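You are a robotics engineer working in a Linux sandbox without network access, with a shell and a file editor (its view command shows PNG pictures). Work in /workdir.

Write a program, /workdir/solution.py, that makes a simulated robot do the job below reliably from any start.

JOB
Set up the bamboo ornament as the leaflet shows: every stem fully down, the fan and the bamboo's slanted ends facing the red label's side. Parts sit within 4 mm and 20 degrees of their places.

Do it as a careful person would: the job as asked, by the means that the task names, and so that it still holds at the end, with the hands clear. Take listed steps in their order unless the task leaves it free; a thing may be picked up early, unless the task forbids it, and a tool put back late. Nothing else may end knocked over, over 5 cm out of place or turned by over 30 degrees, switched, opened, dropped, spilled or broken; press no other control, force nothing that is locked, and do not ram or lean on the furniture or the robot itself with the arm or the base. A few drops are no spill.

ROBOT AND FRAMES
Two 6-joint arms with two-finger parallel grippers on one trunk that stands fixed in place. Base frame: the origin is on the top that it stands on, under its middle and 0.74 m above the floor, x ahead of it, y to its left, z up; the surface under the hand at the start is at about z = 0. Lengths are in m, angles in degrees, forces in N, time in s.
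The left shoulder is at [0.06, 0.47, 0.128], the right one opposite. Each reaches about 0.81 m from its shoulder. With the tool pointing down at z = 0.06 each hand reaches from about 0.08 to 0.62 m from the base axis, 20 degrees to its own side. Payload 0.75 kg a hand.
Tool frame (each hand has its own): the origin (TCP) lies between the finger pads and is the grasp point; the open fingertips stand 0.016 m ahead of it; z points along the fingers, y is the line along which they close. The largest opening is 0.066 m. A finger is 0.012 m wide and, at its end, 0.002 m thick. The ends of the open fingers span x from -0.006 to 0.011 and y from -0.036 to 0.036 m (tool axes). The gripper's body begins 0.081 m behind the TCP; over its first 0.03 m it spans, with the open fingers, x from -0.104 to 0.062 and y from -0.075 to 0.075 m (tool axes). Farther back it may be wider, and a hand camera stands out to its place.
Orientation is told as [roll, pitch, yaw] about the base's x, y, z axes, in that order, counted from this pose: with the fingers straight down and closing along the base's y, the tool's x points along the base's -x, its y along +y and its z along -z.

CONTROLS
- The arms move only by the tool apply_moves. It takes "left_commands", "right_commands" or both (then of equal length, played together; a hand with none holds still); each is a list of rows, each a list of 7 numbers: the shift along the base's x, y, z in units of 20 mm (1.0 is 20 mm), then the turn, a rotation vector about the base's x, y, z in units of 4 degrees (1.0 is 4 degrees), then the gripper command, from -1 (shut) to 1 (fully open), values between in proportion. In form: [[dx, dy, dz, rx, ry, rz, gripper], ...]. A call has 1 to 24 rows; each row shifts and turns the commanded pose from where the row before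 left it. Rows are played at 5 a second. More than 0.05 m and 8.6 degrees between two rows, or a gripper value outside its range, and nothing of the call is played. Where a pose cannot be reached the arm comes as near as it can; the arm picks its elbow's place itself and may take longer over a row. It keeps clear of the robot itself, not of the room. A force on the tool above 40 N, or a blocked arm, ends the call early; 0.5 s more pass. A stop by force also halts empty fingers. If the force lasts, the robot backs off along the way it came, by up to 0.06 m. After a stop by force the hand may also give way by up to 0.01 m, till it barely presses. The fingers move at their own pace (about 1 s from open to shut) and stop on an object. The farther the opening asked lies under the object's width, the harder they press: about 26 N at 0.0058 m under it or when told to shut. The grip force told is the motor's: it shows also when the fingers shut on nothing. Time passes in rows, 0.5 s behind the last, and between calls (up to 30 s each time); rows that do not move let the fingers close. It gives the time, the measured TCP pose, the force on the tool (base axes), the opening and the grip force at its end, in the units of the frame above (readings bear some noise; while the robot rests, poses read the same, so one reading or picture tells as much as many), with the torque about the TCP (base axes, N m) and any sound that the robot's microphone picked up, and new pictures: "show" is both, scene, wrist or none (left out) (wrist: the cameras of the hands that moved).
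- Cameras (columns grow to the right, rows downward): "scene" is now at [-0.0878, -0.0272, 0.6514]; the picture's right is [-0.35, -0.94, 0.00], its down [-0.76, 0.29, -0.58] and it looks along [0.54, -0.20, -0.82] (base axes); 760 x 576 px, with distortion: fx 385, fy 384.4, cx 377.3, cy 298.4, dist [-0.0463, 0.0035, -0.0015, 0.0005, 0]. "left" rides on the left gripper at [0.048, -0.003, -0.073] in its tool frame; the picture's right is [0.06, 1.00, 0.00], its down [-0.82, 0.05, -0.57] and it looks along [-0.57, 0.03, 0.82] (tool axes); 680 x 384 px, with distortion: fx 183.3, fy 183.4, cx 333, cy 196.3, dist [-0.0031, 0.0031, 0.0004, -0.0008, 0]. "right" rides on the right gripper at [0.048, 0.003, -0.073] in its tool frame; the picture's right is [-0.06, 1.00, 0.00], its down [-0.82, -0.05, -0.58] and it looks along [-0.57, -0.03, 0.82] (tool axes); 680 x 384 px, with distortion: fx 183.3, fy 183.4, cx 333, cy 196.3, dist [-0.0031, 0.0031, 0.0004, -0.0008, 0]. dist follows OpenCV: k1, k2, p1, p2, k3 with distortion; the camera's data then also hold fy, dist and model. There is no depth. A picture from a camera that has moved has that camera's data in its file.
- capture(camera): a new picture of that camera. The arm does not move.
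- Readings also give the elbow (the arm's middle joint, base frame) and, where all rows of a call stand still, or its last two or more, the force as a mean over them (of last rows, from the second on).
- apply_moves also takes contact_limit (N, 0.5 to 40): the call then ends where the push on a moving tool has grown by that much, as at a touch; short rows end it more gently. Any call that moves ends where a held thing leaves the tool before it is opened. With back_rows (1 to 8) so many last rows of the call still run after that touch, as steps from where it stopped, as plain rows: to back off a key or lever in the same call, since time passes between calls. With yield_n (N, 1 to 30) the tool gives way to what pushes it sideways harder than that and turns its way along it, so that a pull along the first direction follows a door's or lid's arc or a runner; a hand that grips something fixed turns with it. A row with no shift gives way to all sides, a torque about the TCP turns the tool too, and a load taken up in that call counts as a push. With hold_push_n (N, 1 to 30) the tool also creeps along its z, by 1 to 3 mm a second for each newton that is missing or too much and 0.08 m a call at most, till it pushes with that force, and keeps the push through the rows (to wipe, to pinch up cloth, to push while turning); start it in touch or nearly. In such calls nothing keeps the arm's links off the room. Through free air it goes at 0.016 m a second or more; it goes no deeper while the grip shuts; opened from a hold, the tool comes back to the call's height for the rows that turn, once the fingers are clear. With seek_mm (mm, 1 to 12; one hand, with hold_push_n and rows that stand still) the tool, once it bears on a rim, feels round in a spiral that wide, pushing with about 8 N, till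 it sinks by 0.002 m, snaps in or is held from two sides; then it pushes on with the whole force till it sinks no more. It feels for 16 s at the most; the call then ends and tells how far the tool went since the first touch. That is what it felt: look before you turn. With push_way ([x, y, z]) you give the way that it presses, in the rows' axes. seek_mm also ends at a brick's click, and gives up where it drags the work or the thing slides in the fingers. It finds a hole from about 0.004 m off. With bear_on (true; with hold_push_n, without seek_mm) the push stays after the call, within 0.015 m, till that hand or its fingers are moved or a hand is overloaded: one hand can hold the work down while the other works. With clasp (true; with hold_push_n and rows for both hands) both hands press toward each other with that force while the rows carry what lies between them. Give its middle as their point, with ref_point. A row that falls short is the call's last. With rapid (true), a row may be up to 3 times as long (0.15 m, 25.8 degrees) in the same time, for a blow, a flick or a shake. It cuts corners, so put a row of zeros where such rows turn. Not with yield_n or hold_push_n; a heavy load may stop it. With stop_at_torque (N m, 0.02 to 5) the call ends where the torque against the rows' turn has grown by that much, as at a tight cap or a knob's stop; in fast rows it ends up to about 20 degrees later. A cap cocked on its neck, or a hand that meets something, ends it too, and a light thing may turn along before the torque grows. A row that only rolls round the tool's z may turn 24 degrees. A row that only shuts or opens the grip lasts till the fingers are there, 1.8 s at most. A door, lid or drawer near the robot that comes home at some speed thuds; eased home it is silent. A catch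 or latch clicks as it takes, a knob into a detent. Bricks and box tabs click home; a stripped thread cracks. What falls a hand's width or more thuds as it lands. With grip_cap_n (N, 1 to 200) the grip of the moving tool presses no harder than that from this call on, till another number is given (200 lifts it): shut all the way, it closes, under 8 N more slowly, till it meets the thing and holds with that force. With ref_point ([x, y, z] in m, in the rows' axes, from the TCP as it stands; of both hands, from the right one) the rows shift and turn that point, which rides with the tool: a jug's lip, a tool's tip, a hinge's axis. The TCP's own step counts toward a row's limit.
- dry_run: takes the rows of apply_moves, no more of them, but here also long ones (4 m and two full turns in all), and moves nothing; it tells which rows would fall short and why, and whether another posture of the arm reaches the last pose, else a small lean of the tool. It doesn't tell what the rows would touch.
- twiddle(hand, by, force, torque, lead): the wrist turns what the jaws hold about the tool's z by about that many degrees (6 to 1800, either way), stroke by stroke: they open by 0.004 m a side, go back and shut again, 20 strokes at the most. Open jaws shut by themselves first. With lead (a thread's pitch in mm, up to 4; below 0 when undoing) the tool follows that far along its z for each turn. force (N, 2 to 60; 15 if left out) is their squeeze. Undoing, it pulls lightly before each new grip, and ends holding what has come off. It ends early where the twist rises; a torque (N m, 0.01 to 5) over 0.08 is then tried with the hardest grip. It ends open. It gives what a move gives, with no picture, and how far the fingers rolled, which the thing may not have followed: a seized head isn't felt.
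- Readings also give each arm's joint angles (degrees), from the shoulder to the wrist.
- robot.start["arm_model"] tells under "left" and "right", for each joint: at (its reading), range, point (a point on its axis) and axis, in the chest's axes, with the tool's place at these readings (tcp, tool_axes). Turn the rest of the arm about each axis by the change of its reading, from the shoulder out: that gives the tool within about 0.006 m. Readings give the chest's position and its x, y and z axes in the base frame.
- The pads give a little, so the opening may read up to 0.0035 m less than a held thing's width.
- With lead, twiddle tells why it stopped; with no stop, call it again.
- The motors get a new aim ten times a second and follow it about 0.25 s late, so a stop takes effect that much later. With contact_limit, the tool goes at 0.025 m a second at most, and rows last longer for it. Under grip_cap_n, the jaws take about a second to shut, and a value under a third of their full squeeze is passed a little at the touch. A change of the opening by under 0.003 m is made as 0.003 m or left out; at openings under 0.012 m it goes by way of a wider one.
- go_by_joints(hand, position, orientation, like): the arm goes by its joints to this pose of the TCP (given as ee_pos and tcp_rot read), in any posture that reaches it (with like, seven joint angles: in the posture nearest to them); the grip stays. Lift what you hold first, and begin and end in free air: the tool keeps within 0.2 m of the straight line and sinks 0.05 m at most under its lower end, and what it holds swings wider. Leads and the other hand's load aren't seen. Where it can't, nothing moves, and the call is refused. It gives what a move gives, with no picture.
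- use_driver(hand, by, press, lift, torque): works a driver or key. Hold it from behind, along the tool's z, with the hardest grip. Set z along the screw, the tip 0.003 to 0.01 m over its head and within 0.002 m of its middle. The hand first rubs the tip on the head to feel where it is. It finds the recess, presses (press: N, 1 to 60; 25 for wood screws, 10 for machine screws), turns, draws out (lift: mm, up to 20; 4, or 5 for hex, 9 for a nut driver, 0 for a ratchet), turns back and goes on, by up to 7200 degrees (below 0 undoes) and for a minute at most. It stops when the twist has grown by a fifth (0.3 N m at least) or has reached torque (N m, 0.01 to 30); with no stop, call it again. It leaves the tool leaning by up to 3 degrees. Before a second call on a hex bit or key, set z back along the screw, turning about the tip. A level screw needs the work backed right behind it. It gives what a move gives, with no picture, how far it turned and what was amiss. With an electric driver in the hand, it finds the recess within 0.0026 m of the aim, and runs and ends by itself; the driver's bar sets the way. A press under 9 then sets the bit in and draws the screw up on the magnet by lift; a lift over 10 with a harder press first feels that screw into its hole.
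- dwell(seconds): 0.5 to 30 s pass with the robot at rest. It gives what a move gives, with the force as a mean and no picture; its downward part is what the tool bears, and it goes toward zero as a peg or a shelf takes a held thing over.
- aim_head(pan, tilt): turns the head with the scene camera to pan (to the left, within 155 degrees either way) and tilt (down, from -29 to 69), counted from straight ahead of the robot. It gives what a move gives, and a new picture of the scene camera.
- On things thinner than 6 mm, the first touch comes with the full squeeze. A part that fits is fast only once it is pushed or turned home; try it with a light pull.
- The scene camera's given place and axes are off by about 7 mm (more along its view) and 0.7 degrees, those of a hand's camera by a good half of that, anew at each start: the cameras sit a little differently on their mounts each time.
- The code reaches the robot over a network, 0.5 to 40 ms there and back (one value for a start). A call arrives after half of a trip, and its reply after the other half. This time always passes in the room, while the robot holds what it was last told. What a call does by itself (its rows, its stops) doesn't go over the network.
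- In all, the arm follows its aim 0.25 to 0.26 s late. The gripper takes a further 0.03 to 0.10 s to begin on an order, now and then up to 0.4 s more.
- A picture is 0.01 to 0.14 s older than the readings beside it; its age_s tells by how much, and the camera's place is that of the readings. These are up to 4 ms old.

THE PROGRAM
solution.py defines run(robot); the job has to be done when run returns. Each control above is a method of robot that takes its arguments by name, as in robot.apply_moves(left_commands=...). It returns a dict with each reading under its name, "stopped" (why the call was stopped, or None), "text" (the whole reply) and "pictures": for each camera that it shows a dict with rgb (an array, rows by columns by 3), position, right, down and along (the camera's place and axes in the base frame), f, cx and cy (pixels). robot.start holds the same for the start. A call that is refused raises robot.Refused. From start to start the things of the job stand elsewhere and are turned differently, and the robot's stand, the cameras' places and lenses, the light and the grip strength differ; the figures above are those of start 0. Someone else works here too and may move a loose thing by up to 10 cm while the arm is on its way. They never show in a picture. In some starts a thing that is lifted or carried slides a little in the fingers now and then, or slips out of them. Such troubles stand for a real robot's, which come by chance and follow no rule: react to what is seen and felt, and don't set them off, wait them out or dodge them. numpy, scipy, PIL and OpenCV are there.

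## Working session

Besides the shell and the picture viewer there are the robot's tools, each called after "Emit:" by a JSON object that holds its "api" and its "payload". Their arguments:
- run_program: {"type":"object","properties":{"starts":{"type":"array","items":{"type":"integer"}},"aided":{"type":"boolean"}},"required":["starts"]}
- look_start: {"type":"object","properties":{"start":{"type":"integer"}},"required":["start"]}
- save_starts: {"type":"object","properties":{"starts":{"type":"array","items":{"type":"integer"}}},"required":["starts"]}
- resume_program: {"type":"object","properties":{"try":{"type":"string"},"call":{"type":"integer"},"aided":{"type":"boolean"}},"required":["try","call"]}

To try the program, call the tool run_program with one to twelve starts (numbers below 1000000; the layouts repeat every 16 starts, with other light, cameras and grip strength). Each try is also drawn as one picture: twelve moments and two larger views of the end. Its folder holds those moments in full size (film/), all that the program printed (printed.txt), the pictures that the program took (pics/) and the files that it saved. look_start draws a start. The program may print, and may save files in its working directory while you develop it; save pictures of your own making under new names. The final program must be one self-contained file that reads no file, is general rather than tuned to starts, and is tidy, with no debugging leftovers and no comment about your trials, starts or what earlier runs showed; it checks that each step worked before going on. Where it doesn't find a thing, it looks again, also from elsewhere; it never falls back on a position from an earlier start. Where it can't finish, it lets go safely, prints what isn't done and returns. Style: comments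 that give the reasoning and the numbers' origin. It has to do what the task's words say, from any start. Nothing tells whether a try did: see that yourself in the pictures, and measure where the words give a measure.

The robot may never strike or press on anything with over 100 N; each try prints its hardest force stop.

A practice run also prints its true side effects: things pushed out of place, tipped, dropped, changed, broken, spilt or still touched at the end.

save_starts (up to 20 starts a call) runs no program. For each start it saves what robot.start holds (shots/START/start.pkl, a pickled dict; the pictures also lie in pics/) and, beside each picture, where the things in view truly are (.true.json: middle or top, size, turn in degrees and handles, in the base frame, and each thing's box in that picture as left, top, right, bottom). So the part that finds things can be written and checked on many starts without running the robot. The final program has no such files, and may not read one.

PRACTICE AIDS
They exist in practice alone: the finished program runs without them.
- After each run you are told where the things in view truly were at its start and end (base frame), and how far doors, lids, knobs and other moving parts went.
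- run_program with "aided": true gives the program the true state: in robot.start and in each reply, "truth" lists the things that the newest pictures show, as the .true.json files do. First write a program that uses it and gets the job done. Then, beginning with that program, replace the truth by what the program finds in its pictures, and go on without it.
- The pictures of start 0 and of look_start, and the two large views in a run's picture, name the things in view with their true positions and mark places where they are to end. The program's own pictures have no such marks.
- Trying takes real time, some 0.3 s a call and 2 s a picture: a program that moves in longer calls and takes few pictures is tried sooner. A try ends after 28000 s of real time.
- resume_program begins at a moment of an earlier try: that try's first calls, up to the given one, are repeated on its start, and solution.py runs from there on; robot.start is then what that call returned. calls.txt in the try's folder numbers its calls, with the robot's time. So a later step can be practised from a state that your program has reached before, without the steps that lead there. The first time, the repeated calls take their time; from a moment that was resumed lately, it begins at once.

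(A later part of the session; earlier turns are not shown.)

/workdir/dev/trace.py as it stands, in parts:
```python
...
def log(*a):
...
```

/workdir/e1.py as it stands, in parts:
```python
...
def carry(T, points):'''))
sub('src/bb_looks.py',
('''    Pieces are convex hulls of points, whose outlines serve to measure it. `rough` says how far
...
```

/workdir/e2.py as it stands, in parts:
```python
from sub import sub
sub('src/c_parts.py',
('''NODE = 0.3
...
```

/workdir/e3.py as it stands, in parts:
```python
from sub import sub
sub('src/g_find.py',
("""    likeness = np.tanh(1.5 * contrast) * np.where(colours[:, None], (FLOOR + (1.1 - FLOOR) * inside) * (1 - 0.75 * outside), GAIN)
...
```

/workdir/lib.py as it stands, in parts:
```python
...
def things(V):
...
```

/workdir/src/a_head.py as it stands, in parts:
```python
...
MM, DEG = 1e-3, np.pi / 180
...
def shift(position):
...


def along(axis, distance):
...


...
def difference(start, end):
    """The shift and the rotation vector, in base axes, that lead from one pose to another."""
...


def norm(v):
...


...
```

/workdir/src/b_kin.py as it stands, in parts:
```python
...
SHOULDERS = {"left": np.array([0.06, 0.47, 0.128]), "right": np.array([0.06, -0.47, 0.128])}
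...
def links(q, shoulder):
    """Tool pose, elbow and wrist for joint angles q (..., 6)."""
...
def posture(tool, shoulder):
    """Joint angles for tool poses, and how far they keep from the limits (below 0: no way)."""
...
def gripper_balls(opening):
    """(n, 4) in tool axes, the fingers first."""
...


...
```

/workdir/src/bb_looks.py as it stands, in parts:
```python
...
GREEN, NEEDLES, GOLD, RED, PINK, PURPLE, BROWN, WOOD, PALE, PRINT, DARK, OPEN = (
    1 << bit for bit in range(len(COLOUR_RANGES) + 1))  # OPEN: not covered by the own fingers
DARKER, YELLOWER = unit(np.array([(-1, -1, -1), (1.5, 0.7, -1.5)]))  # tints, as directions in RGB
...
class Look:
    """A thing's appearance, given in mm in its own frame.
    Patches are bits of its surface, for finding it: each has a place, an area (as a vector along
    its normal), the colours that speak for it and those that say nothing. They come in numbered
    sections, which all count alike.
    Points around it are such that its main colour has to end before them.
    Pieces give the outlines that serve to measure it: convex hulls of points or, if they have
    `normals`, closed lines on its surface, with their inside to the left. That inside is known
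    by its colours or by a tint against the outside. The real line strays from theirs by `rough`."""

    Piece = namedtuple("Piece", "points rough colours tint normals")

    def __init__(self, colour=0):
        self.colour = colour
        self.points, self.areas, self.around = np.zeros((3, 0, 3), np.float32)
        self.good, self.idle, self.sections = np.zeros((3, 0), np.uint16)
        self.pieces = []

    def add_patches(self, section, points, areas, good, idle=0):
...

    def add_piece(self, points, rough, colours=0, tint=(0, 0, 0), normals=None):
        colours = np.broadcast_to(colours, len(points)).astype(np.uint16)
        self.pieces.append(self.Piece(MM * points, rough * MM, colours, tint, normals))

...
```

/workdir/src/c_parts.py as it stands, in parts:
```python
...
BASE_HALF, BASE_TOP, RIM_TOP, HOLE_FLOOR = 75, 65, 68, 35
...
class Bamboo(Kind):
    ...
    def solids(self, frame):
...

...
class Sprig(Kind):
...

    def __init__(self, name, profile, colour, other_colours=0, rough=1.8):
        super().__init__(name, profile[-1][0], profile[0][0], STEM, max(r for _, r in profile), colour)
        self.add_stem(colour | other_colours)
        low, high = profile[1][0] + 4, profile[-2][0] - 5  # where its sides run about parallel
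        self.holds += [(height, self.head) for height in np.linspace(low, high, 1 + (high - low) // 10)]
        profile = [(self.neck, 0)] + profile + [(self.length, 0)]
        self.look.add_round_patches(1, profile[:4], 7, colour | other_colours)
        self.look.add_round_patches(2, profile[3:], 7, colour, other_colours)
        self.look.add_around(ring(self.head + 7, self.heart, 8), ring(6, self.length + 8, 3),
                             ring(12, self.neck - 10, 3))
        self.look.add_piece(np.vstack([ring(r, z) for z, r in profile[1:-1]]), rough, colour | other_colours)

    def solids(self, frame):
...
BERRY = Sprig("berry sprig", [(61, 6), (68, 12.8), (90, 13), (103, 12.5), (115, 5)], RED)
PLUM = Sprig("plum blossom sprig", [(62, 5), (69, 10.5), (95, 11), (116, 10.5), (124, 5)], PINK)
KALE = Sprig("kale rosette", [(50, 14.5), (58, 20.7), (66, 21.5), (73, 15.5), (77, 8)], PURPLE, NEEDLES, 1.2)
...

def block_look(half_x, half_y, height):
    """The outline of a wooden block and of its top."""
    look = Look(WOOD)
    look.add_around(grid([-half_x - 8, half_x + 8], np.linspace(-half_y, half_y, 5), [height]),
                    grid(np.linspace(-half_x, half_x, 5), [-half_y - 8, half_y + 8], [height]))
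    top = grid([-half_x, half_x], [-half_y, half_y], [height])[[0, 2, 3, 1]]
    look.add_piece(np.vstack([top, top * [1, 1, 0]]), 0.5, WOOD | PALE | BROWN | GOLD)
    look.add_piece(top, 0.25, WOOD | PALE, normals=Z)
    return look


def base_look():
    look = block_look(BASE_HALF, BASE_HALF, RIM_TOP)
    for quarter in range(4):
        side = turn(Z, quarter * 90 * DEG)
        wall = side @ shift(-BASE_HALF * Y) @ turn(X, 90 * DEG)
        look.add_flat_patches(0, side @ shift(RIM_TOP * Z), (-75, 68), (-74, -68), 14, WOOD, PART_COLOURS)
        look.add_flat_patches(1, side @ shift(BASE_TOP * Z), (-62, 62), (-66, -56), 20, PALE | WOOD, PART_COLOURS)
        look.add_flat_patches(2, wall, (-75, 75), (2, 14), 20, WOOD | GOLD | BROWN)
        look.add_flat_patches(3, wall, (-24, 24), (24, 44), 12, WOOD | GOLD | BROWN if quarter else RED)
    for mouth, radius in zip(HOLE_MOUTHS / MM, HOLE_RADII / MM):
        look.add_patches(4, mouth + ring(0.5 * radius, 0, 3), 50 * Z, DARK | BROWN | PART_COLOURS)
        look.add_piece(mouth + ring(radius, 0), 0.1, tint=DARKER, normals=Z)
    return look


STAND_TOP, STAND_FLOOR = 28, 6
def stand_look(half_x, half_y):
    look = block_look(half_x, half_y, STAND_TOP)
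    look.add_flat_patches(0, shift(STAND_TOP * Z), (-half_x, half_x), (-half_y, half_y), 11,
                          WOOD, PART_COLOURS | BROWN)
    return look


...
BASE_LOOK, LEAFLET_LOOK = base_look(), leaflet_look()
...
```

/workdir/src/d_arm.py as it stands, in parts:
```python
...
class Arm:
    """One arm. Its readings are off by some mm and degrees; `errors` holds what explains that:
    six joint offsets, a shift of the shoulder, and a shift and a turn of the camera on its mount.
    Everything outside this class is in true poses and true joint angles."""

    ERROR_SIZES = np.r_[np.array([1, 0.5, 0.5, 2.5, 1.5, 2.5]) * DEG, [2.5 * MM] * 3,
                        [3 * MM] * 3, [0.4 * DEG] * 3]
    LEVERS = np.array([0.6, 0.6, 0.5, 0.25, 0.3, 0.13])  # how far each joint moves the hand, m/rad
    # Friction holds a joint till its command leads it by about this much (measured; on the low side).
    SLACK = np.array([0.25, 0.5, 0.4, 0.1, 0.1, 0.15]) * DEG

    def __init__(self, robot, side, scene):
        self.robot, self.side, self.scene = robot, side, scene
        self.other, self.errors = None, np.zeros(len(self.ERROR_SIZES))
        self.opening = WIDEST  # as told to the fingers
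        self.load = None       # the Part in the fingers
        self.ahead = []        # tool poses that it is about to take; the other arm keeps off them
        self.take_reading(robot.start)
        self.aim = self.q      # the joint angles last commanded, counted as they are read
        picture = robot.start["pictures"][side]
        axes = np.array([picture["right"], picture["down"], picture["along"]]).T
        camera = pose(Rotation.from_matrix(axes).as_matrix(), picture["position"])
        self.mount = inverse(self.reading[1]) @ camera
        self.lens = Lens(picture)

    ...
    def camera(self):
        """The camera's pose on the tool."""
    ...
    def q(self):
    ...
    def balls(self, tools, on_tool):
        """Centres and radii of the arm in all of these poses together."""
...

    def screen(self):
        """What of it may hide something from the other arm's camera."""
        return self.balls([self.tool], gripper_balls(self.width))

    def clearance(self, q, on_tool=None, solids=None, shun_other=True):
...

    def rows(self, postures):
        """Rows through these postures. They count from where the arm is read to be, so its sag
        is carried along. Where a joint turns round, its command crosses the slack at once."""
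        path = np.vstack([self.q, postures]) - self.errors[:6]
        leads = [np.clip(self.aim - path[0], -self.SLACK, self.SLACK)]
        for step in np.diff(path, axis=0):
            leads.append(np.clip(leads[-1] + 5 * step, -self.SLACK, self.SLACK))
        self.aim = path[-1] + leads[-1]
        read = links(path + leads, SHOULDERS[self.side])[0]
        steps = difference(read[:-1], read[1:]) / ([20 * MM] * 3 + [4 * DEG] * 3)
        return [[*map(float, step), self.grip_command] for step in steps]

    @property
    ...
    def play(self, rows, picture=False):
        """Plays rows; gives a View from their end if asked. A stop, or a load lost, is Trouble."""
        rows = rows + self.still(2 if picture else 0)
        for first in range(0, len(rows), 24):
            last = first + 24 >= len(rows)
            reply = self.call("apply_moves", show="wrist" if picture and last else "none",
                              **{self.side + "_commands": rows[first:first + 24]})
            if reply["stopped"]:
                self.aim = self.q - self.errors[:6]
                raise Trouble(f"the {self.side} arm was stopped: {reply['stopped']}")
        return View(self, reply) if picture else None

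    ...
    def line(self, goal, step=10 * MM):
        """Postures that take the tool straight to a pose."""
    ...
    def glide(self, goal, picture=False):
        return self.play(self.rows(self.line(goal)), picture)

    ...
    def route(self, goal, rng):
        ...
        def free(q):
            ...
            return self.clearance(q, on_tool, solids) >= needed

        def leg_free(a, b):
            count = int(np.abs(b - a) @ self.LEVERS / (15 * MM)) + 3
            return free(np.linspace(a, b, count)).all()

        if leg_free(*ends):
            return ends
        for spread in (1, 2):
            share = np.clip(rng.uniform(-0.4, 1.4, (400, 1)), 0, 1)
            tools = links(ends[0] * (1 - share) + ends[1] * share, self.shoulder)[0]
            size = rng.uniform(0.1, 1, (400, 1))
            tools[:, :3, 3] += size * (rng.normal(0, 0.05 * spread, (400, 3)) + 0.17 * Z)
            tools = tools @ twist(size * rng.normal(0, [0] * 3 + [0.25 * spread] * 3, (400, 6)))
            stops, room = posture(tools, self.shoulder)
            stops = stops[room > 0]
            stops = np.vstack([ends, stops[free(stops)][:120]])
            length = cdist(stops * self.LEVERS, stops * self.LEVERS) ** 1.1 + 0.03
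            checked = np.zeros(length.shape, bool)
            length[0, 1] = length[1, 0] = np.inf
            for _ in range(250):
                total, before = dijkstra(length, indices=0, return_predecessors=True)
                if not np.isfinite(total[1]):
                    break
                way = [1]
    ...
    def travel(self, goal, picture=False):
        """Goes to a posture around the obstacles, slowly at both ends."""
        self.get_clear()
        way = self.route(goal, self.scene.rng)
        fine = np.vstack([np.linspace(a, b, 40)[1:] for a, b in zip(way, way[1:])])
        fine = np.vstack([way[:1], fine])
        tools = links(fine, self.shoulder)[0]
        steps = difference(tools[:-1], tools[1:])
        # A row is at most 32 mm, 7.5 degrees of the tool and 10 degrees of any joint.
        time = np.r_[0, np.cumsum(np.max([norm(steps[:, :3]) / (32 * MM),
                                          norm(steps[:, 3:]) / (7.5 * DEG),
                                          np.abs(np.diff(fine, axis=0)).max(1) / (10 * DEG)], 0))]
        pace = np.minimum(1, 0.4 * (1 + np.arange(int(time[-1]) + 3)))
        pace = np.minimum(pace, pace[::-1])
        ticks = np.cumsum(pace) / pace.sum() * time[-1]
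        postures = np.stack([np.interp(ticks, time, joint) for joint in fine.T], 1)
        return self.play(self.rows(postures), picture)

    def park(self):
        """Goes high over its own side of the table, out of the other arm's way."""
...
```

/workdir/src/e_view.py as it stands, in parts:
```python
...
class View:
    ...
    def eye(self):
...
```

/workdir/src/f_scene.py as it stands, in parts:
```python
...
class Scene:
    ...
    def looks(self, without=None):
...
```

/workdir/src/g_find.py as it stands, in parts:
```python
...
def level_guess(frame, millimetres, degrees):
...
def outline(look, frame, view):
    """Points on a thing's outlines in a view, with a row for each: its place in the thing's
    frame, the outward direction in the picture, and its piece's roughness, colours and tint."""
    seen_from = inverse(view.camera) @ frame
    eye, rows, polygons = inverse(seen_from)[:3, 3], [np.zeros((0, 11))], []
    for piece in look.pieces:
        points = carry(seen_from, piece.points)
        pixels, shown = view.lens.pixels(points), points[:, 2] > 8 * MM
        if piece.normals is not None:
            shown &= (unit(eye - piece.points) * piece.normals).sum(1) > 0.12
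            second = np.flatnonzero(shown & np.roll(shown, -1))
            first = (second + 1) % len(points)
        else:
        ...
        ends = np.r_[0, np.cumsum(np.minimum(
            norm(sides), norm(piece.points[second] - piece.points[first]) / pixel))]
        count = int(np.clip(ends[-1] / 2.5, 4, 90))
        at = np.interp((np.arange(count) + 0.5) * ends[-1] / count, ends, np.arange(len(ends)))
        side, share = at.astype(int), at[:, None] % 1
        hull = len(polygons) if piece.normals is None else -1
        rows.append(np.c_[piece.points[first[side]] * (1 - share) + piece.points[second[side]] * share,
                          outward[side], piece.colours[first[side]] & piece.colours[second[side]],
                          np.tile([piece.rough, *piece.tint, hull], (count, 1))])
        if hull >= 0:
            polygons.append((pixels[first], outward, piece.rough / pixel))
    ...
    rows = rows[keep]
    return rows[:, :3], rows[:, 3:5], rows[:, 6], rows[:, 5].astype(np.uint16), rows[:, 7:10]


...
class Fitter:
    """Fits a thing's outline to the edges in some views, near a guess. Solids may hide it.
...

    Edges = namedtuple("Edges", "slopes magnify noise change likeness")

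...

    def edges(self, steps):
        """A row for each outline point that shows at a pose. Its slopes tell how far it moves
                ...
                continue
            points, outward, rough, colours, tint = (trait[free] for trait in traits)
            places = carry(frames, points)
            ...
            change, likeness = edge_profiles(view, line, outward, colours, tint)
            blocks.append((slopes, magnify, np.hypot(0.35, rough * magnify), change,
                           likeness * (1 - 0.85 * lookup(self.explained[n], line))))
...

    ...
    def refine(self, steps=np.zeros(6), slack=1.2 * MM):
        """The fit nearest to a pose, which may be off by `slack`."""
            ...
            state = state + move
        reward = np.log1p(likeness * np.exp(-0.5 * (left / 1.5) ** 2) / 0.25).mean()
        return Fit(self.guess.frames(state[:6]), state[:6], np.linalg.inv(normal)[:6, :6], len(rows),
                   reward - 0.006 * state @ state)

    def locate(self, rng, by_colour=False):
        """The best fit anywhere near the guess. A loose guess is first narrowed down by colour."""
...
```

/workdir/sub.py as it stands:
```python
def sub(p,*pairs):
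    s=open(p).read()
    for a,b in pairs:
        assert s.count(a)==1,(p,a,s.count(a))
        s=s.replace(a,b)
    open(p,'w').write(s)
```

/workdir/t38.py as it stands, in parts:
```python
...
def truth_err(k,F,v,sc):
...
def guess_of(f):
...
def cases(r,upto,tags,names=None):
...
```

```bash
cd /workdir && cat > e4.py <<'EOF'
from sub import sub
sub('src/bb_looks.py',
('''The real line strays from theirs by `rough`."""''','''The real line strays from theirs by `rough`,
    and `plain` tells how clearly it shows, against the outline of a bamboo."""'''),
('"points rough colours tint normals")','"points rough colours tint normals plain")'),
('tint=(0, 0, 0), normals=None):','tint=(0, 0, 0), normals=None, plain=1.0):'),
('colours, tint, normals))','colours, tint, normals, plain))'))
sub('src/g_find.py',
("and its piece's roughness, colours and tint.","and its piece's roughness, colours, tint and plainness."),
("np.zeros((0, 11))","np.zeros((0, 12))"),
("[piece.rough, *piece.tint, hull]","[piece.rough, *piece.tint, hull, piece.plain]"),
("rows[:, 7:10]\n","rows[:, 7:10], rows[:, 11]\n"),
('"slopes magnify noise change likeness")','"slopes magnify noise plain change likeness")'),
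("points, outward, rough, colours, tint = (trait","points, outward, rough, colours, tint, plain = (trait"),
("np.hypot(0.35, rough * magnify), change,","np.hypot(0.35, rough * magnify), plain, change,"),
("""        reward = np.log1p(likeness * np.exp(-0.5 * (left / 1.5) ** 2) / 0.25).mean()
""","""        reward = np.log1p(likeness * np.exp(-0.5 * (left / 1.5) ** 2) / 0.25) / edges.plain
        self.dbg = reward, edges.plain
"""),
("reward - 0.006 * state @ state","reward.mean() - 0.006 * state @ state"),
)
sub('src/c_parts.py',
("other_colours=0, rough=1.8):","other_colours=0, rough=1.8, plain=1.7):"),
("for z, r in profile[1:-1]]), rough, colour | other_colours)","for z, r in profile[1:-1]]), rough,\n                            colour | other_colours, plain=plain)"),
("(116, 10.5), (124, 5)], PINK)","(116, 10.5), (124, 5)], PINK, plain=1.15)"),
("def block_look(half_x, half_y, height):","def block_look(half_x, half_y, height, plain):"),
("WOOD | PALE | BROWN | GOLD)","WOOD | PALE | BROWN | GOLD, plain=plain)"),
("0.25, WOOD | PALE, normals=Z)","0.25, WOOD | PALE, normals=Z, plain=plain)"),
("block_look(BASE_HALF, BASE_HALF, RIM_TOP)","block_look(BASE_HALF, BASE_HALF, RIM_TOP, 1.2)"),
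("0.1, tint=DARKER, normals=Z)","0.1, tint=DARKER, normals=Z, plain=1.7)"),
("block_look(half_x, half_y, STAND_TOP)","block_look(half_x, half_y, STAND_TOP, 1.0)"),
)
EOF
python e4.py; cat > t46.py <<'EOF'
from t38 import *
import collections
R=collections.defaultdict(list)
def note(key,F,fit):
    F.refine(fit.steps,0.3*MM); r,p=F.dbg
    for u in np.unique(p):
        if (p==u).sum()>15: R[key+(u,)].append(r[p==u].mean())
    R[key+(0,)].append(fit.merit)
for r,upto in (('012_start0',72),('012_start0',400),('012_start15',200)):
  seen=set()
  for n,f,vs,k,sc,me in cases(r,upto,('insert','pick'),None):
    if (upto==400)==(n<72): continue
    F=Fitter(k.look,guess_of(f),vs,sc.things(me),sc.looks(me)); fit=F.locate(sc.rng)
    e1,t1=truth_err(k,fit.frame,vs[-1],sc)
    if not norm(e1)<4: continue
    note((k.name[:4],f['tag']),F,fit)
    if f['tag']=='insert':
        hid=sc.things(me,base=False)+k.solids(fit.frame); F=Fitter(BASE_LOOK,level_guess(sc.base,2,1),vs,hid); note(('base',''),F,F.refine(slack=4*MM))
for k in sorted(R): print(k,len(R[k]),np.percentile(R[k],[0,10,50,100]).round(2).tolist())
EOF
time python t46.py
```

```text
('base', '', 0) 48 [0.47, 0.62, 0.71, 0.88]
('base', '', np.float64(1.2)) 48 [0.45, 0.52, 0.66, 0.91]
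('base', '', np.float64(1.7)) 48 [0.58, 0.66, 0.83, 0.93]
('berr', 'insert', 0) 3 [0.59, 0.6, 0.65, 0.83]
('berr', 'insert', np.float64(1.0)) 3 [0.55, 0.57, 0.67, 0.94]
('berr', 'insert', np.float64(1.7)) 3 [0.6, 0.6, 0.63, 0.63]
('berr', 'pick', 0) 1 [0.94, 0.94, 0.94, 0.94]
('berr', 'pick', np.float64(1.7)) 1 [0.87, 0.87, 0.87, 0.87]
('gold', 'insert', 0) 4 [0.86, 0.87, 0.96, 1.16]
('gold', 'insert', np.float64(1.0)) 4 [0.82, 0.84, 0.95, 1.16]
('gold', 'pick', 0) 1 [0.91, 0.91, 0.91, 0.91]
('gold', 'pick', np.float64(1.0)) 1 [0.92, 0.92, 0.92, 0.92]
('kale', 'insert', 0) 4 [0.6, 0.63, 0.78, 0.88]
('kale', 'insert', np.float64(1.0)) 3 [0.82, 0.91, 1.27, 1.28]
('kale', 'insert', np.float64(1.7)) 4 [0.51, 0.52, 0.58, 0.67]
('kale', 'pick', 0) 1 [0.88, 0.88, 0.88, 0.88]
('kale', 'pick', np.float64(1.0)) 1 [1.36, 1.36, 1.36, 1.36]
('kale', 'pick', np.float64(1.7)) 1 [0.74, 0.74, 0.74, 0.74]
('midd', 'insert', 0) 4 [0.85, 0.86, 0.89, 0.94]
('midd', 'insert', np.float64(1.0)) 4 [0.87, 0.89, 0.92, 0.95]
('midd', 'pick', 0) 2 [0.63, 0.65, 0.73, 0.83]
('midd', 'pick', np.float64(1.0)) 2 [0.63, 0.65, 0.73, 0.83]
('pine', 'insert', 0) 8 [0.47, 0.47, 0.54, 0.77]
('pine', 'insert', np.float64(1.0)) 8 [0.27, 0.47, 0.74, 1.03]
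('pine', 'insert', np.float64(1.7)) 8 [0.36, 0.36, 0.47, 0.52]
('pine', 'pick', 0) 2 [0.76, 0.78, 0.83, 0.9]
('pine', 'pick', np.float64(1.0)) 2 [0.84, 0.87, 1.0, 1.17]
('pine', 'pick', np.float64(1.7)) 2 [0.7, 0.7, 0.72, 0.74]
('plum', 'insert', 0) 3 [0.66, 0.67, 0.72, 0.75]
('plum', 'insert', np.float64(1.0)) 3 [0.51, 0.53, 0.58, 0.81]
('plum', 'insert', np.float64(1.15)) 3 [0.64, 0.65, 0.68, 0.78]
('plum', 'pick', 0) 1 [0.96, 0.96, 0.96, 0.96]
('plum', 'pick', np.float64(1.15)) 1 [0.94, 0.94, 0.94, 0.94]
('shor', 'insert', 0) 12 [0.74, 0.81, 0.88, 0.99]
('shor', 'insert', np.float64(1.0)) 12 [0.74, 0.82, 0.9, 0.99]
('shor', 'pick', 0) 3 [0.7, 0.71, 0.75, 1.04]
('shor', 'pick', np.float64(1.0)) 3 [0.7, 0.71, 0.76, 1.04]
('tall', 'insert', 0) 10 [0.91, 0.91, 1.01, 1.05]
('tall', 'insert', np.float64(1.0)) 10 [0.91, 0.91, 1.01, 1.05]
('tall', 'pick', 0) 1 [0.97, 0.97, 0.97, 0.97]
('tall', 'pick', np.float64(1.0)) 1 [0.97, 0.97, 0.97, 0.97]
real	0m26.631s
user	0m39.038s
sys	0m0.601s
```

```bash
cd /workdir && sed -e 's/^from sub import sub/from sub import sub as _s\ndef sub(p,*prs): _s(p,*[(b,a) for a,b in prs][::-1])/' e4.py > e4r.py && python e4r.py && grep -c plain src/*.py; python - <<'EOF'
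import re
print(open('/workdir/runs/012_start0/log.txt').read().count('\n'))
EOF
grep -n "" runs/012_start0/log.txt | sed -n 118,235p | grep -v "fit#\|first_grasp\|seating" | cut -c1-240
```

```text
src/a_head.py:0
src/b_kin.py:0
src/bb_looks.py:0
src/c_parts.py:0
src/d_arm.py:1
src/e_view.py:0
src/f_scene.py:0
src/g_find.py:2
src/h_plan.py:0
src/i_job.py:0
378
118:       settle [-12.9   1.9 -23.   -0.5  -0.4   1.1] 3 [ 2.2 -0.9  2.3 -0.3 -0.1 -0. ]
120:     sight -> foot [ 0.1 -0.  12.5] axis [-0.6  0.6] TRUE-me [ 0.5 -0.6 -0.5] tilt 0/1 yaw -128.0/1
121:     lower (0.8 0.2 11.2|3.2) (0.4 -0.1 8.1|2.9) (-0.1 -0.2 5.0|3.4) (-0.5 -0.5 0.3|3.6) (-0.9 -0.9 -4.0|3.3) (-1.0 -0.9 -7.8|3.1) (-0.8 -0.7 -12.5|3.5) (-0.8 -0.8 -18.2|3.3)
123:     sight -> foot [ -0.5  -1.  -17. ] axis [-2.1  0.5] TRUE-me [ 1.5 -0.3 -1.9] tilt 1/2 yaw -129.0/1
125:     check -> pine sprig True z -3.1 yaw 110.1 TRUE-me [-0.1 -0.4  3.1] tilt 0/0 yaw -135.0/1
126:[390 c193 cpu89] fill ================ 4 pine sprig
128:[390 c193 cpu90] pick ('right', 'pine sprig', 'h82 t50 d-7 az50', 'TRUE-me [0.2 0.3 0.4] tilt 90/91 yaw 10.0/-171')
130:       settle [ 3.8 -2.4 -3.8  1.3  0.4 -0.6] 0 [ 3.8 -2.4 -3.8  1.3  0.4 -0.6]
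131:       settle [ 0.2 -0.6 -0.4  0.   0.1 -0. ] 0 [ 0.2 -0.6 -0.4  0.   0.1 -0. ]
132:       shut 28.3 26.4
133:     pick -> width 28.3 force [-1.3 -0.5 -6.4]
135:[417 c203 cpu91] insert ('right', 'turned 160')
137:     sight -> foot [-0.   0.1 22.4] axis [ 0.6 -0.4] TRUE-me [-0.9 -0.1 -0.4] tilt 1/1 yaw -162.0/52
138:       settle [ 0.3 -0.9 -0.8 -1.2 -0.5 -0.3] 0 [ 0.3 -0.9 -0.8 -1.2 -0.5 -0.3]
140:     sight -> foot [-0.4 -0.6 11.5] axis [ 0.6 -0.3] TRUE-me [-0.4  0.5  0.5] tilt 1/1 yaw -163.0/51
141:     lower (-0.8 -0.1 8.5|3.8) (-0.4 0.2 4.7|4.3) (0.6 0.5 0.7|3.6) (0.5 0.8 -3.3|3.9) (0.5 1.1 -8.4|3.4) (0.2 0.6 -14.1|4.0) (0.0 0.5 -20.0|3.3)
143:     sight -> foot [ -0.1  -0.  -18. ] axis [0.9 0.9] TRUE-me [-0.1 -0.5 -1.9] tilt 1/1 yaw -163.0/51
145:     check -> pine sprig True z 0.6 yaw 160.3 TRUE-me [ 0.4 -0.7 -0.6] tilt 0/nan yaw -160.0/51
146:[448 c223 cpu95] fill ================ 5 berry sprig
148:[448 c223 cpu96] pick ('right', 'berry sprig', 'h98 t20 d0 az60', 'TRUE-me [-0.3  0.3  0.5] tilt 0/0 yaw -92.0/-117')
150:       settle [-1.6 -1.3 -2.1  1.1 -0.6 -1. ] 1 [-0.2  0.1  0.   0.2 -0.2 -0.1]
151:       settle [ 0.7 -0.5  0.5  0.2 -0.1  0. ] 0 [ 0.7 -0.5  0.5  0.2 -0.1  0. ]
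152:       shut 25.4 25.8
153:     pick -> width 25.4 force [ 0.1  0.1 -4.2]
155:[472 c233 cpu97] insert ('right', 'turned 80')
157:     sight -> foot [-11.1  -1.2  18.8] axis [1.1 0.7] TRUE-me [-0.8 -1.  -1.8] tilt 1/1 yaw -4.0/-29
158:       settle [8.6 4.7 0.4 0.  1.3 0.1] 3 [-0.6 -0.3  0.1 -0.2 -0.1 -0. ]
160:     sight -> foot [ 0.   0.9 10.8] axis [-0.9 -0.8] TRUE-me [ 0.2  0.5 -0.8] tilt 1/1 yaw -3.0/-28
161:     lower (0.6 -0.3 7.4|5.1) (0.4 -0.0 4.1|2.7) (-0.2 -0.3 0.9|3.3) (-0.8 -0.3 -3.3|4.0) (-0.4 -0.3 -7.1|2.7) (-0.4 -0.3 -12.8|4.0) (-0.5 -0.2 -17.5|3.4)
163:     sight -> foot [ -0.3  -0.8 -16.5] axis [-0.7 -0.6] TRUE-me [-0.6  1.1 -2.8] tilt 1/1 yaw -4.0/-29
165:     check -> berry sprig True z 0.1 yaw 79.3 TRUE-me [ 0.8  2.1 -4.3] tilt 0/nan yaw -5.0/-29
166:[501 c255 cpu100] fill ================ 6 plum blossom sprig
168:[501 c255 cpu100] pick ('right', 'plum blossom sprig', 'h111 t0 d0 az170', 'TRUE-me [ 1.5 -0.6  1. ] tilt 0/0 yaw -91.0/-23')
170:       settle [-2.  -0.8 -3.  -1.2 -0.9  0.3] 1 [ 0.1  0.  -0.5 -0.1 -0.2  0.3]
171:       settle [-0.1 -0.1  2.4 -0.4 -0.4 -0. ] 0 [-0.1 -0.1  2.4 -0.4 -0.4 -0. ]
172:       shut 23.5 25.7
173:     pick -> width 23.5 force [-0.9  1.2 -4.7]
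175:[519 c264 cpu101] insert ('right', 'turned 220')
177:      base False [0. 0. 0.]
179:     sight -> foot [-11.2   2.4  24.5] axis [ 1.9 -0.5] TRUE-me [ 0.  -1.1 -4.8] tilt 1/2 yaw 43.0/112
180:       settle [ 3.  -7.5 -0.9  1.7  0.9 -0.4] 4 [ 0.3  0.3 -0.7 -0.2  0.2  0.2]
183:     sight -> foot [-0.1 -1.6 11.3] axis [-0.1  1. ] TRUE-me [-0.9 -0.1 -0.8] tilt 2/1 yaw 43.0/111
184:     lower (0.2 0.2 9.8|2.9) (-0.1 0.0 7.2|3.1) (-0.4 0.3 3.5|3.6) (-0.8 -0.0 -0.2|3.5) (-0.5 -0.2 -3.9|3.5) (-0.8 -0.3 -7.8|3.5) (-0.9 -0.3 -13.1|2.9) (-0.9 -0.6 -18.2|3.5)
186:     sight -> foot [ -1.   -0.5 -19.1] axis [-0.2  0.4] TRUE-me [-1.   0.5 -0.4] tilt 1/0 yaw 43.0/111
188:     check -> plum blossom sprig True z 0.7 yaw -139.8 TRUE-me [-0.2  0.5 -0.2] tilt 0/0 yaw 45.0/111
189:[556 c288 cpu107] fill ================ 7 gold fan
191:[556 c288 cpu107] pick ('right', 'gold fan', 'h80 t0 d-7 az0', 'TRUE-me [0.3 0.7 0.6] tilt 0/2 yaw -28.0/154')
193:       settle [-0.4  3.1  3.1 -0.2  0.7 -1.8] 1 [-2.  -1.6  6.6 -0.6  0.4 -0.9]
194:       settle [-0.2 -0.6  1.9 -0.1  0.1  0.1] 0 [-0.2 -0.6  1.9 -0.1  0.1  0.1]
195:       shut 2.9 26.3
196:     pick -> width 2.9 force [ 0.7  1.  -4.7]
198:[576 c297 cpu108] insert ('right', 'turned 180')
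200:     sight -> foot [ 2.1  1.3 35.1] axis [-2.  1.] TRUE-me [-0.  -0.4 -1.1] tilt 2/2 yaw -109.0/72
201:       settle [ -2.3   1.7 -13.1   2.2   0.3  -0.7] 1 [ 0.1 -0.3 -1.3  0.2 -0.   0.6]
203:     sight -> foot [ 0.2 -1.1 11.3] axis [-0.3  0.2] TRUE-me [-0.4 -0.2 -0.3] tilt 0/0 yaw -110.0/71
204:     lower (-1.4 -0.5 7.9|3.4) (-1.0 -1.0 2.9|3.2) (-0.2 -1.7 0.8|-2.8) (0.6 0.1 1.0|-2.6) (1.3 2.7 0.6|5.4) (-0.0 0.5 -0.5|0.9) (-0.8 -0.3 -3.9|0.7) (-0.7 -0.4 -7.4|3.7) (-1.0 -0.2 -12.2|4.3) (-0.8 -0.2 -17.4|3.9)
206:     sight -> foot [ -0.6  -0.1 -17. ] axis [-0.1 -0.5] TRUE-me [ 0.2  0.3 -1. ] tilt 0/0 yaw -110.0/71
208:     check -> gold fan True z 0.7 yaw 178.5 TRUE-me [-0.1 -0.2 -0.7] tilt 0/0 yaw -110.0/70
209:[608 c320 cpu112] fill ================ 8 kale rosette
211:[608 c320 cpu113] pick ('left', 'kale rosette', 'h62 t30 d-7 az220', 'TRUE-me [ 1.1  0.5 -0.8] tilt 0/0 yaw -163.0/-19')
213:       settle [-1.1 -0.7  3.4  0.3  1.   0. ] 0 [-1.1 -0.7  3.4  0.3  1.   0. ]
214:       settle [-0.3 -1.7  0.7 -0.1 -0.  -0.1] 0 [-0.3 -1.7  0.7 -0.1 -0.  -0.1]
215:       shut 39.1 25.8
216:     pick -> width 39.1 force [-0.3  0.9 -5.2]
218:[628 c328 cpu113] insert ('left', 'turned 200')
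220:     sight -> foot [-8.8 15.3 17.3] axis [-1.6 -4.5] TRUE-me [-0.7 -0.6 -0.2] tilt 5/5 yaw -53.0/91
221:       settle [15.  -1.2 -3.2 -3.7  2.4  1.9] 5 [ 2.5  1.3  4.1 -0.1  0.6 -0.1]
223:     sight -> foot [ 1.4  0.3 14.6] axis [-0.3 -0.2] TRUE-me [-0.7  0.5 -0.6] tilt 1/0 yaw -54.0/91
224:     lower (0.9 -0.2 11.5|0.8) (-0.8 0.2 7.8|0.2) (-1.7 -0.3 4.7|2.7) (-1.4 -0.1 0.1|1.8) (-0.6 1.5 -5.8|2.6) (-1.4 2.4 -9.4|2.9) (-1.8 3.0 -13.4|3.3) (-2.1 3.7 -18.8|4.6)
226:     sight -> foot [  0.2   0.4 -18.4] axis [-3.1  3.1] TRUE-me [ 0.3  0.2 -0.5] tilt 6/4 yaw -54.0/91
228:     check -> kale rosette True z 1.5 yaw -160.5 TRUE-me [-0.4 -0.5 -1.4] tilt 5/3 yaw -41.0/91
229:[661 c354 cpu118] inspect 
231:     check -> short bamboo True z -12.0 yaw -7.4 TRUE-me [-1.   0.8  4.4] tilt 0/nan yaw -115.0/-116
233:     check -> middle bamboo False z 1.6 yaw -4.1 TRUE-me [-0.1 -0.9 -4.3] tilt 0/nan yaw -112.0/-113
235:     check -> middle bamboo False z 1.6 yaw -4.1 TRUE-me [-0.  -0.9 -4.3] tilt 0/nan yaw -112.0/-113
```

```bash
cd /workdir && cat > e5.py <<'EOF'
from sub import sub
sub('src/d_arm.py',
("""    # Friction holds a joint till its command leads it by about this much (measured; on the low side).
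    SLACK = np.array([0.25, 0.5, 0.4, 0.1, 0.1, 0.15]) * DEG
""","""    # A joint sags under its command by this much for each metre of lever that the arm's weight has
    # on it, and friction holds it till the command leads it by SLACK (both from logged moves; the
    # slack on the low side, as too much of it would make the joint overshoot).
    SOFTNESS = np.array([0, 2.15, 2.0, 4.5, 2.3, 0]) * DEG
    SLACK = np.array([0.22, 0.55, 0.38, 0.05, 0.05, 0.28]) * DEG
"""),
("""        self.aim = self.q      # the joint angles last commanded, counted as they are read
""","""        self.lead = np.zeros(6)  # where each joint's command lies within its slack
"""),
('''    def rows(self, postures):
        """Rows through these postures. They count from where the arm is read to be, so its sag
        is carried along. Where a joint turns round, its command crosses the slack at once."""
        path = np.vstack([self.q, postures]) - self.errors[:6]
        leads = [np.clip(self.aim - path[0], -self.SLACK, self.SLACK)]
        for step in np.diff(path, axis=0):
            leads.append(np.clip(leads[-1] + 5 * step, -self.SLACK, self.SLACK))
        self.aim = path[-1] + leads[-1]
        read = links(path + leads, SHOULDERS[self.side])[0]
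        steps = difference(read[:-1], read[1:]) / ([20 * MM] * 3 + [4 * DEG] * 3)
        return [[*map(float, step), self.grip_command] for step in steps]
''','''    def sag(self, q):
        """The weight counts as one part at the hand's middle and 0.35 of that at the elbow."""
        tool, elbow, wrist = links(q[:, None] + 1e-4 * np.vstack([np.zeros(6), np.eye(6)]), self.shoulder)
        height = 0.35 * elbow[..., 2] + wrist[..., 2] + 0.1 * tool[..., 2, 2]
        return self.SOFTNESS * (height[:, 1:] - height[:, :1]) / 1e-4

    def follow(self, postures, picture=False):
        """Moves through these postures. The rows count from where the arm is read to be, and allow
        for the change in its sag. Where a joint turns round, its command crosses the slack at once."""
        path, leads = np.vstack([self.q, postures]), [self.lead]
        for step in np.diff(path, axis=0):
            leads.append(np.clip(leads[-1] + 10 * step, -self.SLACK, self.SLACK))
        aims = links(path + leads + self.sag(path) - self.errors[:6], SHOULDERS[self.side])[0]
        rows = []
        for step in difference(aims[:-1], aims[1:]) / ([20 * MM] * 3 + [4 * DEG] * 3):
            count = int(max(norm(step[:3]) / 2.4, norm(step[3:]) / 2.1)) + 1  # within a row's limits
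            rows += [[*map(float, step / count), self.grip_command]] * count
        self.lead = np.zeros(6)
        view = self.play(rows, picture)
        # A joint that has not stirred has taken up its part of the move in its slack.
        stuck = np.abs(self.q - path[0]) < 0.15 * DEG
        self.lead = np.clip(leads[-1] + stuck * (path[-1] - self.q), -self.SLACK, self.SLACK)
        return view
'''),
("""                self.aim = self.q - self.errors[:6]
""",""),
("return self.play(self.rows(self.line(goal)), picture)","return self.follow(self.line(goal), picture)"),
("return self.play(self.rows(postures), picture)","return self.follow(postures, picture)"),
('''    def screen(self):
        """What of it may hide something from the other arm's camera."""
        return self.balls([self.tool], gripper_balls(self.width))
''','''    def screen(self, ahead=()):
        """What of it may hide something from the other arm's camera."""
        return self.balls([self.tool, *ahead], gripper_balls(self.width))
'''),
("for spread in (1, 2):","for spread in (1, 2, 3):"),
("""            stops, room = posture(tools, self.shoulder)
""","""            # From under the other arm, the only way out may be backward.
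            tools[:40] = links(ends, self.shoulder)[0].repeat(20, 0) @ shift(
                rng.normal(0, 15 * MM, (40, 3)) - rng.uniform(0.02, 0.16, (40, 1)) * Z)
            stops, room = posture(tools, self.shoulder)
"""),
("stops[free(stops)][:120]","stops[free(stops)][:140]"),
)
s=open('src/d_arm.py').read()
s=s.rstrip('\n')+'''

    def make_room(self):
        """Sends the other arm away. If this one bars its way, this one goes first."""
        try:
            self.other.park()
        except NoWay:
            self.park()
            self.other.park()

'''
open('src/d_arm.py','w').write(s)
EOF
python e5.py; cat t37.py | head -60; cat fake.py | head -80
```

```text
from t36 import *
# reversal widths: lead when a joint last moved one way, against lead when it next moves the other way, at nearly the same posture
R={j:[] for j in range(6)}; C={j:[] for j in range(6)}
for r,upto in [('012_start0',330),('012_start15',700)]:
    O=commands(r,upto)
    for s in ('right','left'):
        S=[o for o in O if o['side']==s]; last=[None]*6; prev=None
        for o in S:
            q=posture(o['read'],SHOULDERS[s])[0]; qc=posture(o['path']@np.eye(4),SHOULDERS[s])[0]; lead=(qc[-1]-q)/DEG
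            if prev is not None:
                dq=(q-prev)/DEG; dc=(qc[-1]-qc[0])/DEG; G=torques(q)
                small=np.abs(dc).max()<5 and o['n']<=3
                for j in range(6):
                    if not small or abs(o['force'][2])>6.5: last[j]=None; continue
                    if abs(dq[j])>.2 and dq[j]*dc[j]>0:
                        sg=np.sign(dq[j])
                        if last[j]: (R if last[j][0]!=sg else C)[j].append((sg*(lead[j]-last[j][1]),abs(G[max(j,1)]@[.35,1,1,0]),abs(dq[j]),r[-2:]))
                        last[j]=(sg,lead[j])
            prev=q
for j in range(6):
    a=np.array([x[:3] for x in R[j]]); c=np.array([x[:3] for x in C[j]])
    print(j,'reversal half',len(a),np.percentile(a[:,0]/2,[10,25,50,75,90]),'fit',np.polyfit(a[:,1],a[:,0]/2,1),'tq',np.percentile(a[:,1],[10,90]),' continued',len(c),np.percentile(c[:,0],[10,25,50,75,90]))
    for t in('t0','15'): print('     ',t,np.median([x[0]/2 for x in R[j] if x[3]==t]).round(2),end='')
    print()
# kinematic stand-in for the robot, to catch plain bugs before a real try
import pickle,numpy as np,copy
from scipy.spatial.transform import Rotation as Rot
from tl import truth,start
class Fake:
    class Refused(Exception): pass
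    def __init__(s,i,S):
        s.S=S; s.start=start(i); s.th=truth(i); s.start['truth']=s.th; s.t=0; s.d=dict(s.start); s.n=0
        s.T={a:S.pose(Rot.from_euler('xyz',s.d[a+'_tcp_rot'],degrees=True).as_matrix()@np.diag([-1,1,-1]),s.d[a+'_ee_pos']) for a in('left','right')}
    def apply_moves(s,left_commands=None,right_commands=None,**k):
        S=s.S; s.n+=1
        for a,rows in(('left',left_commands),('right',right_commands)):
            if not rows: continue
            assert len(rows)<=24
            for r in rows:
                r=np.array(r); assert np.linalg.norm(r[:3])<2.5 and np.linalg.norm(r[3:6])<2.15,r
                T=s.T[a]; s.T[a]=S.pose(Rot.from_rotvec(r[3:6]*4,degrees=True).as_matrix()@T[:3,:3],T[:3,3]+r[:3]*.02); s.t+=.2
            T=s.T[a]; q=np.degrees(S.posture(T,S.SHOULDERS[a])[0])*([-1,1,1,-1,1,-1] if a=='left' else 1)
            s.d[a+'_ee_pos']=T[:3,3].tolist(); s.d[a+'_tcp_rot']=Rot.from_matrix(T[:3,:3]@np.diag([-1,1,-1])).as_euler('xyz',degrees=True).tolist(); s.d[a+'_joint angles']=np.insert(q,2,0).tolist(); s.d[a+'_gripper_width']=.033*(r[6]+1)
        s.t+=.5; s.d['time']=round(s.t,1); return dict(s.d)
```

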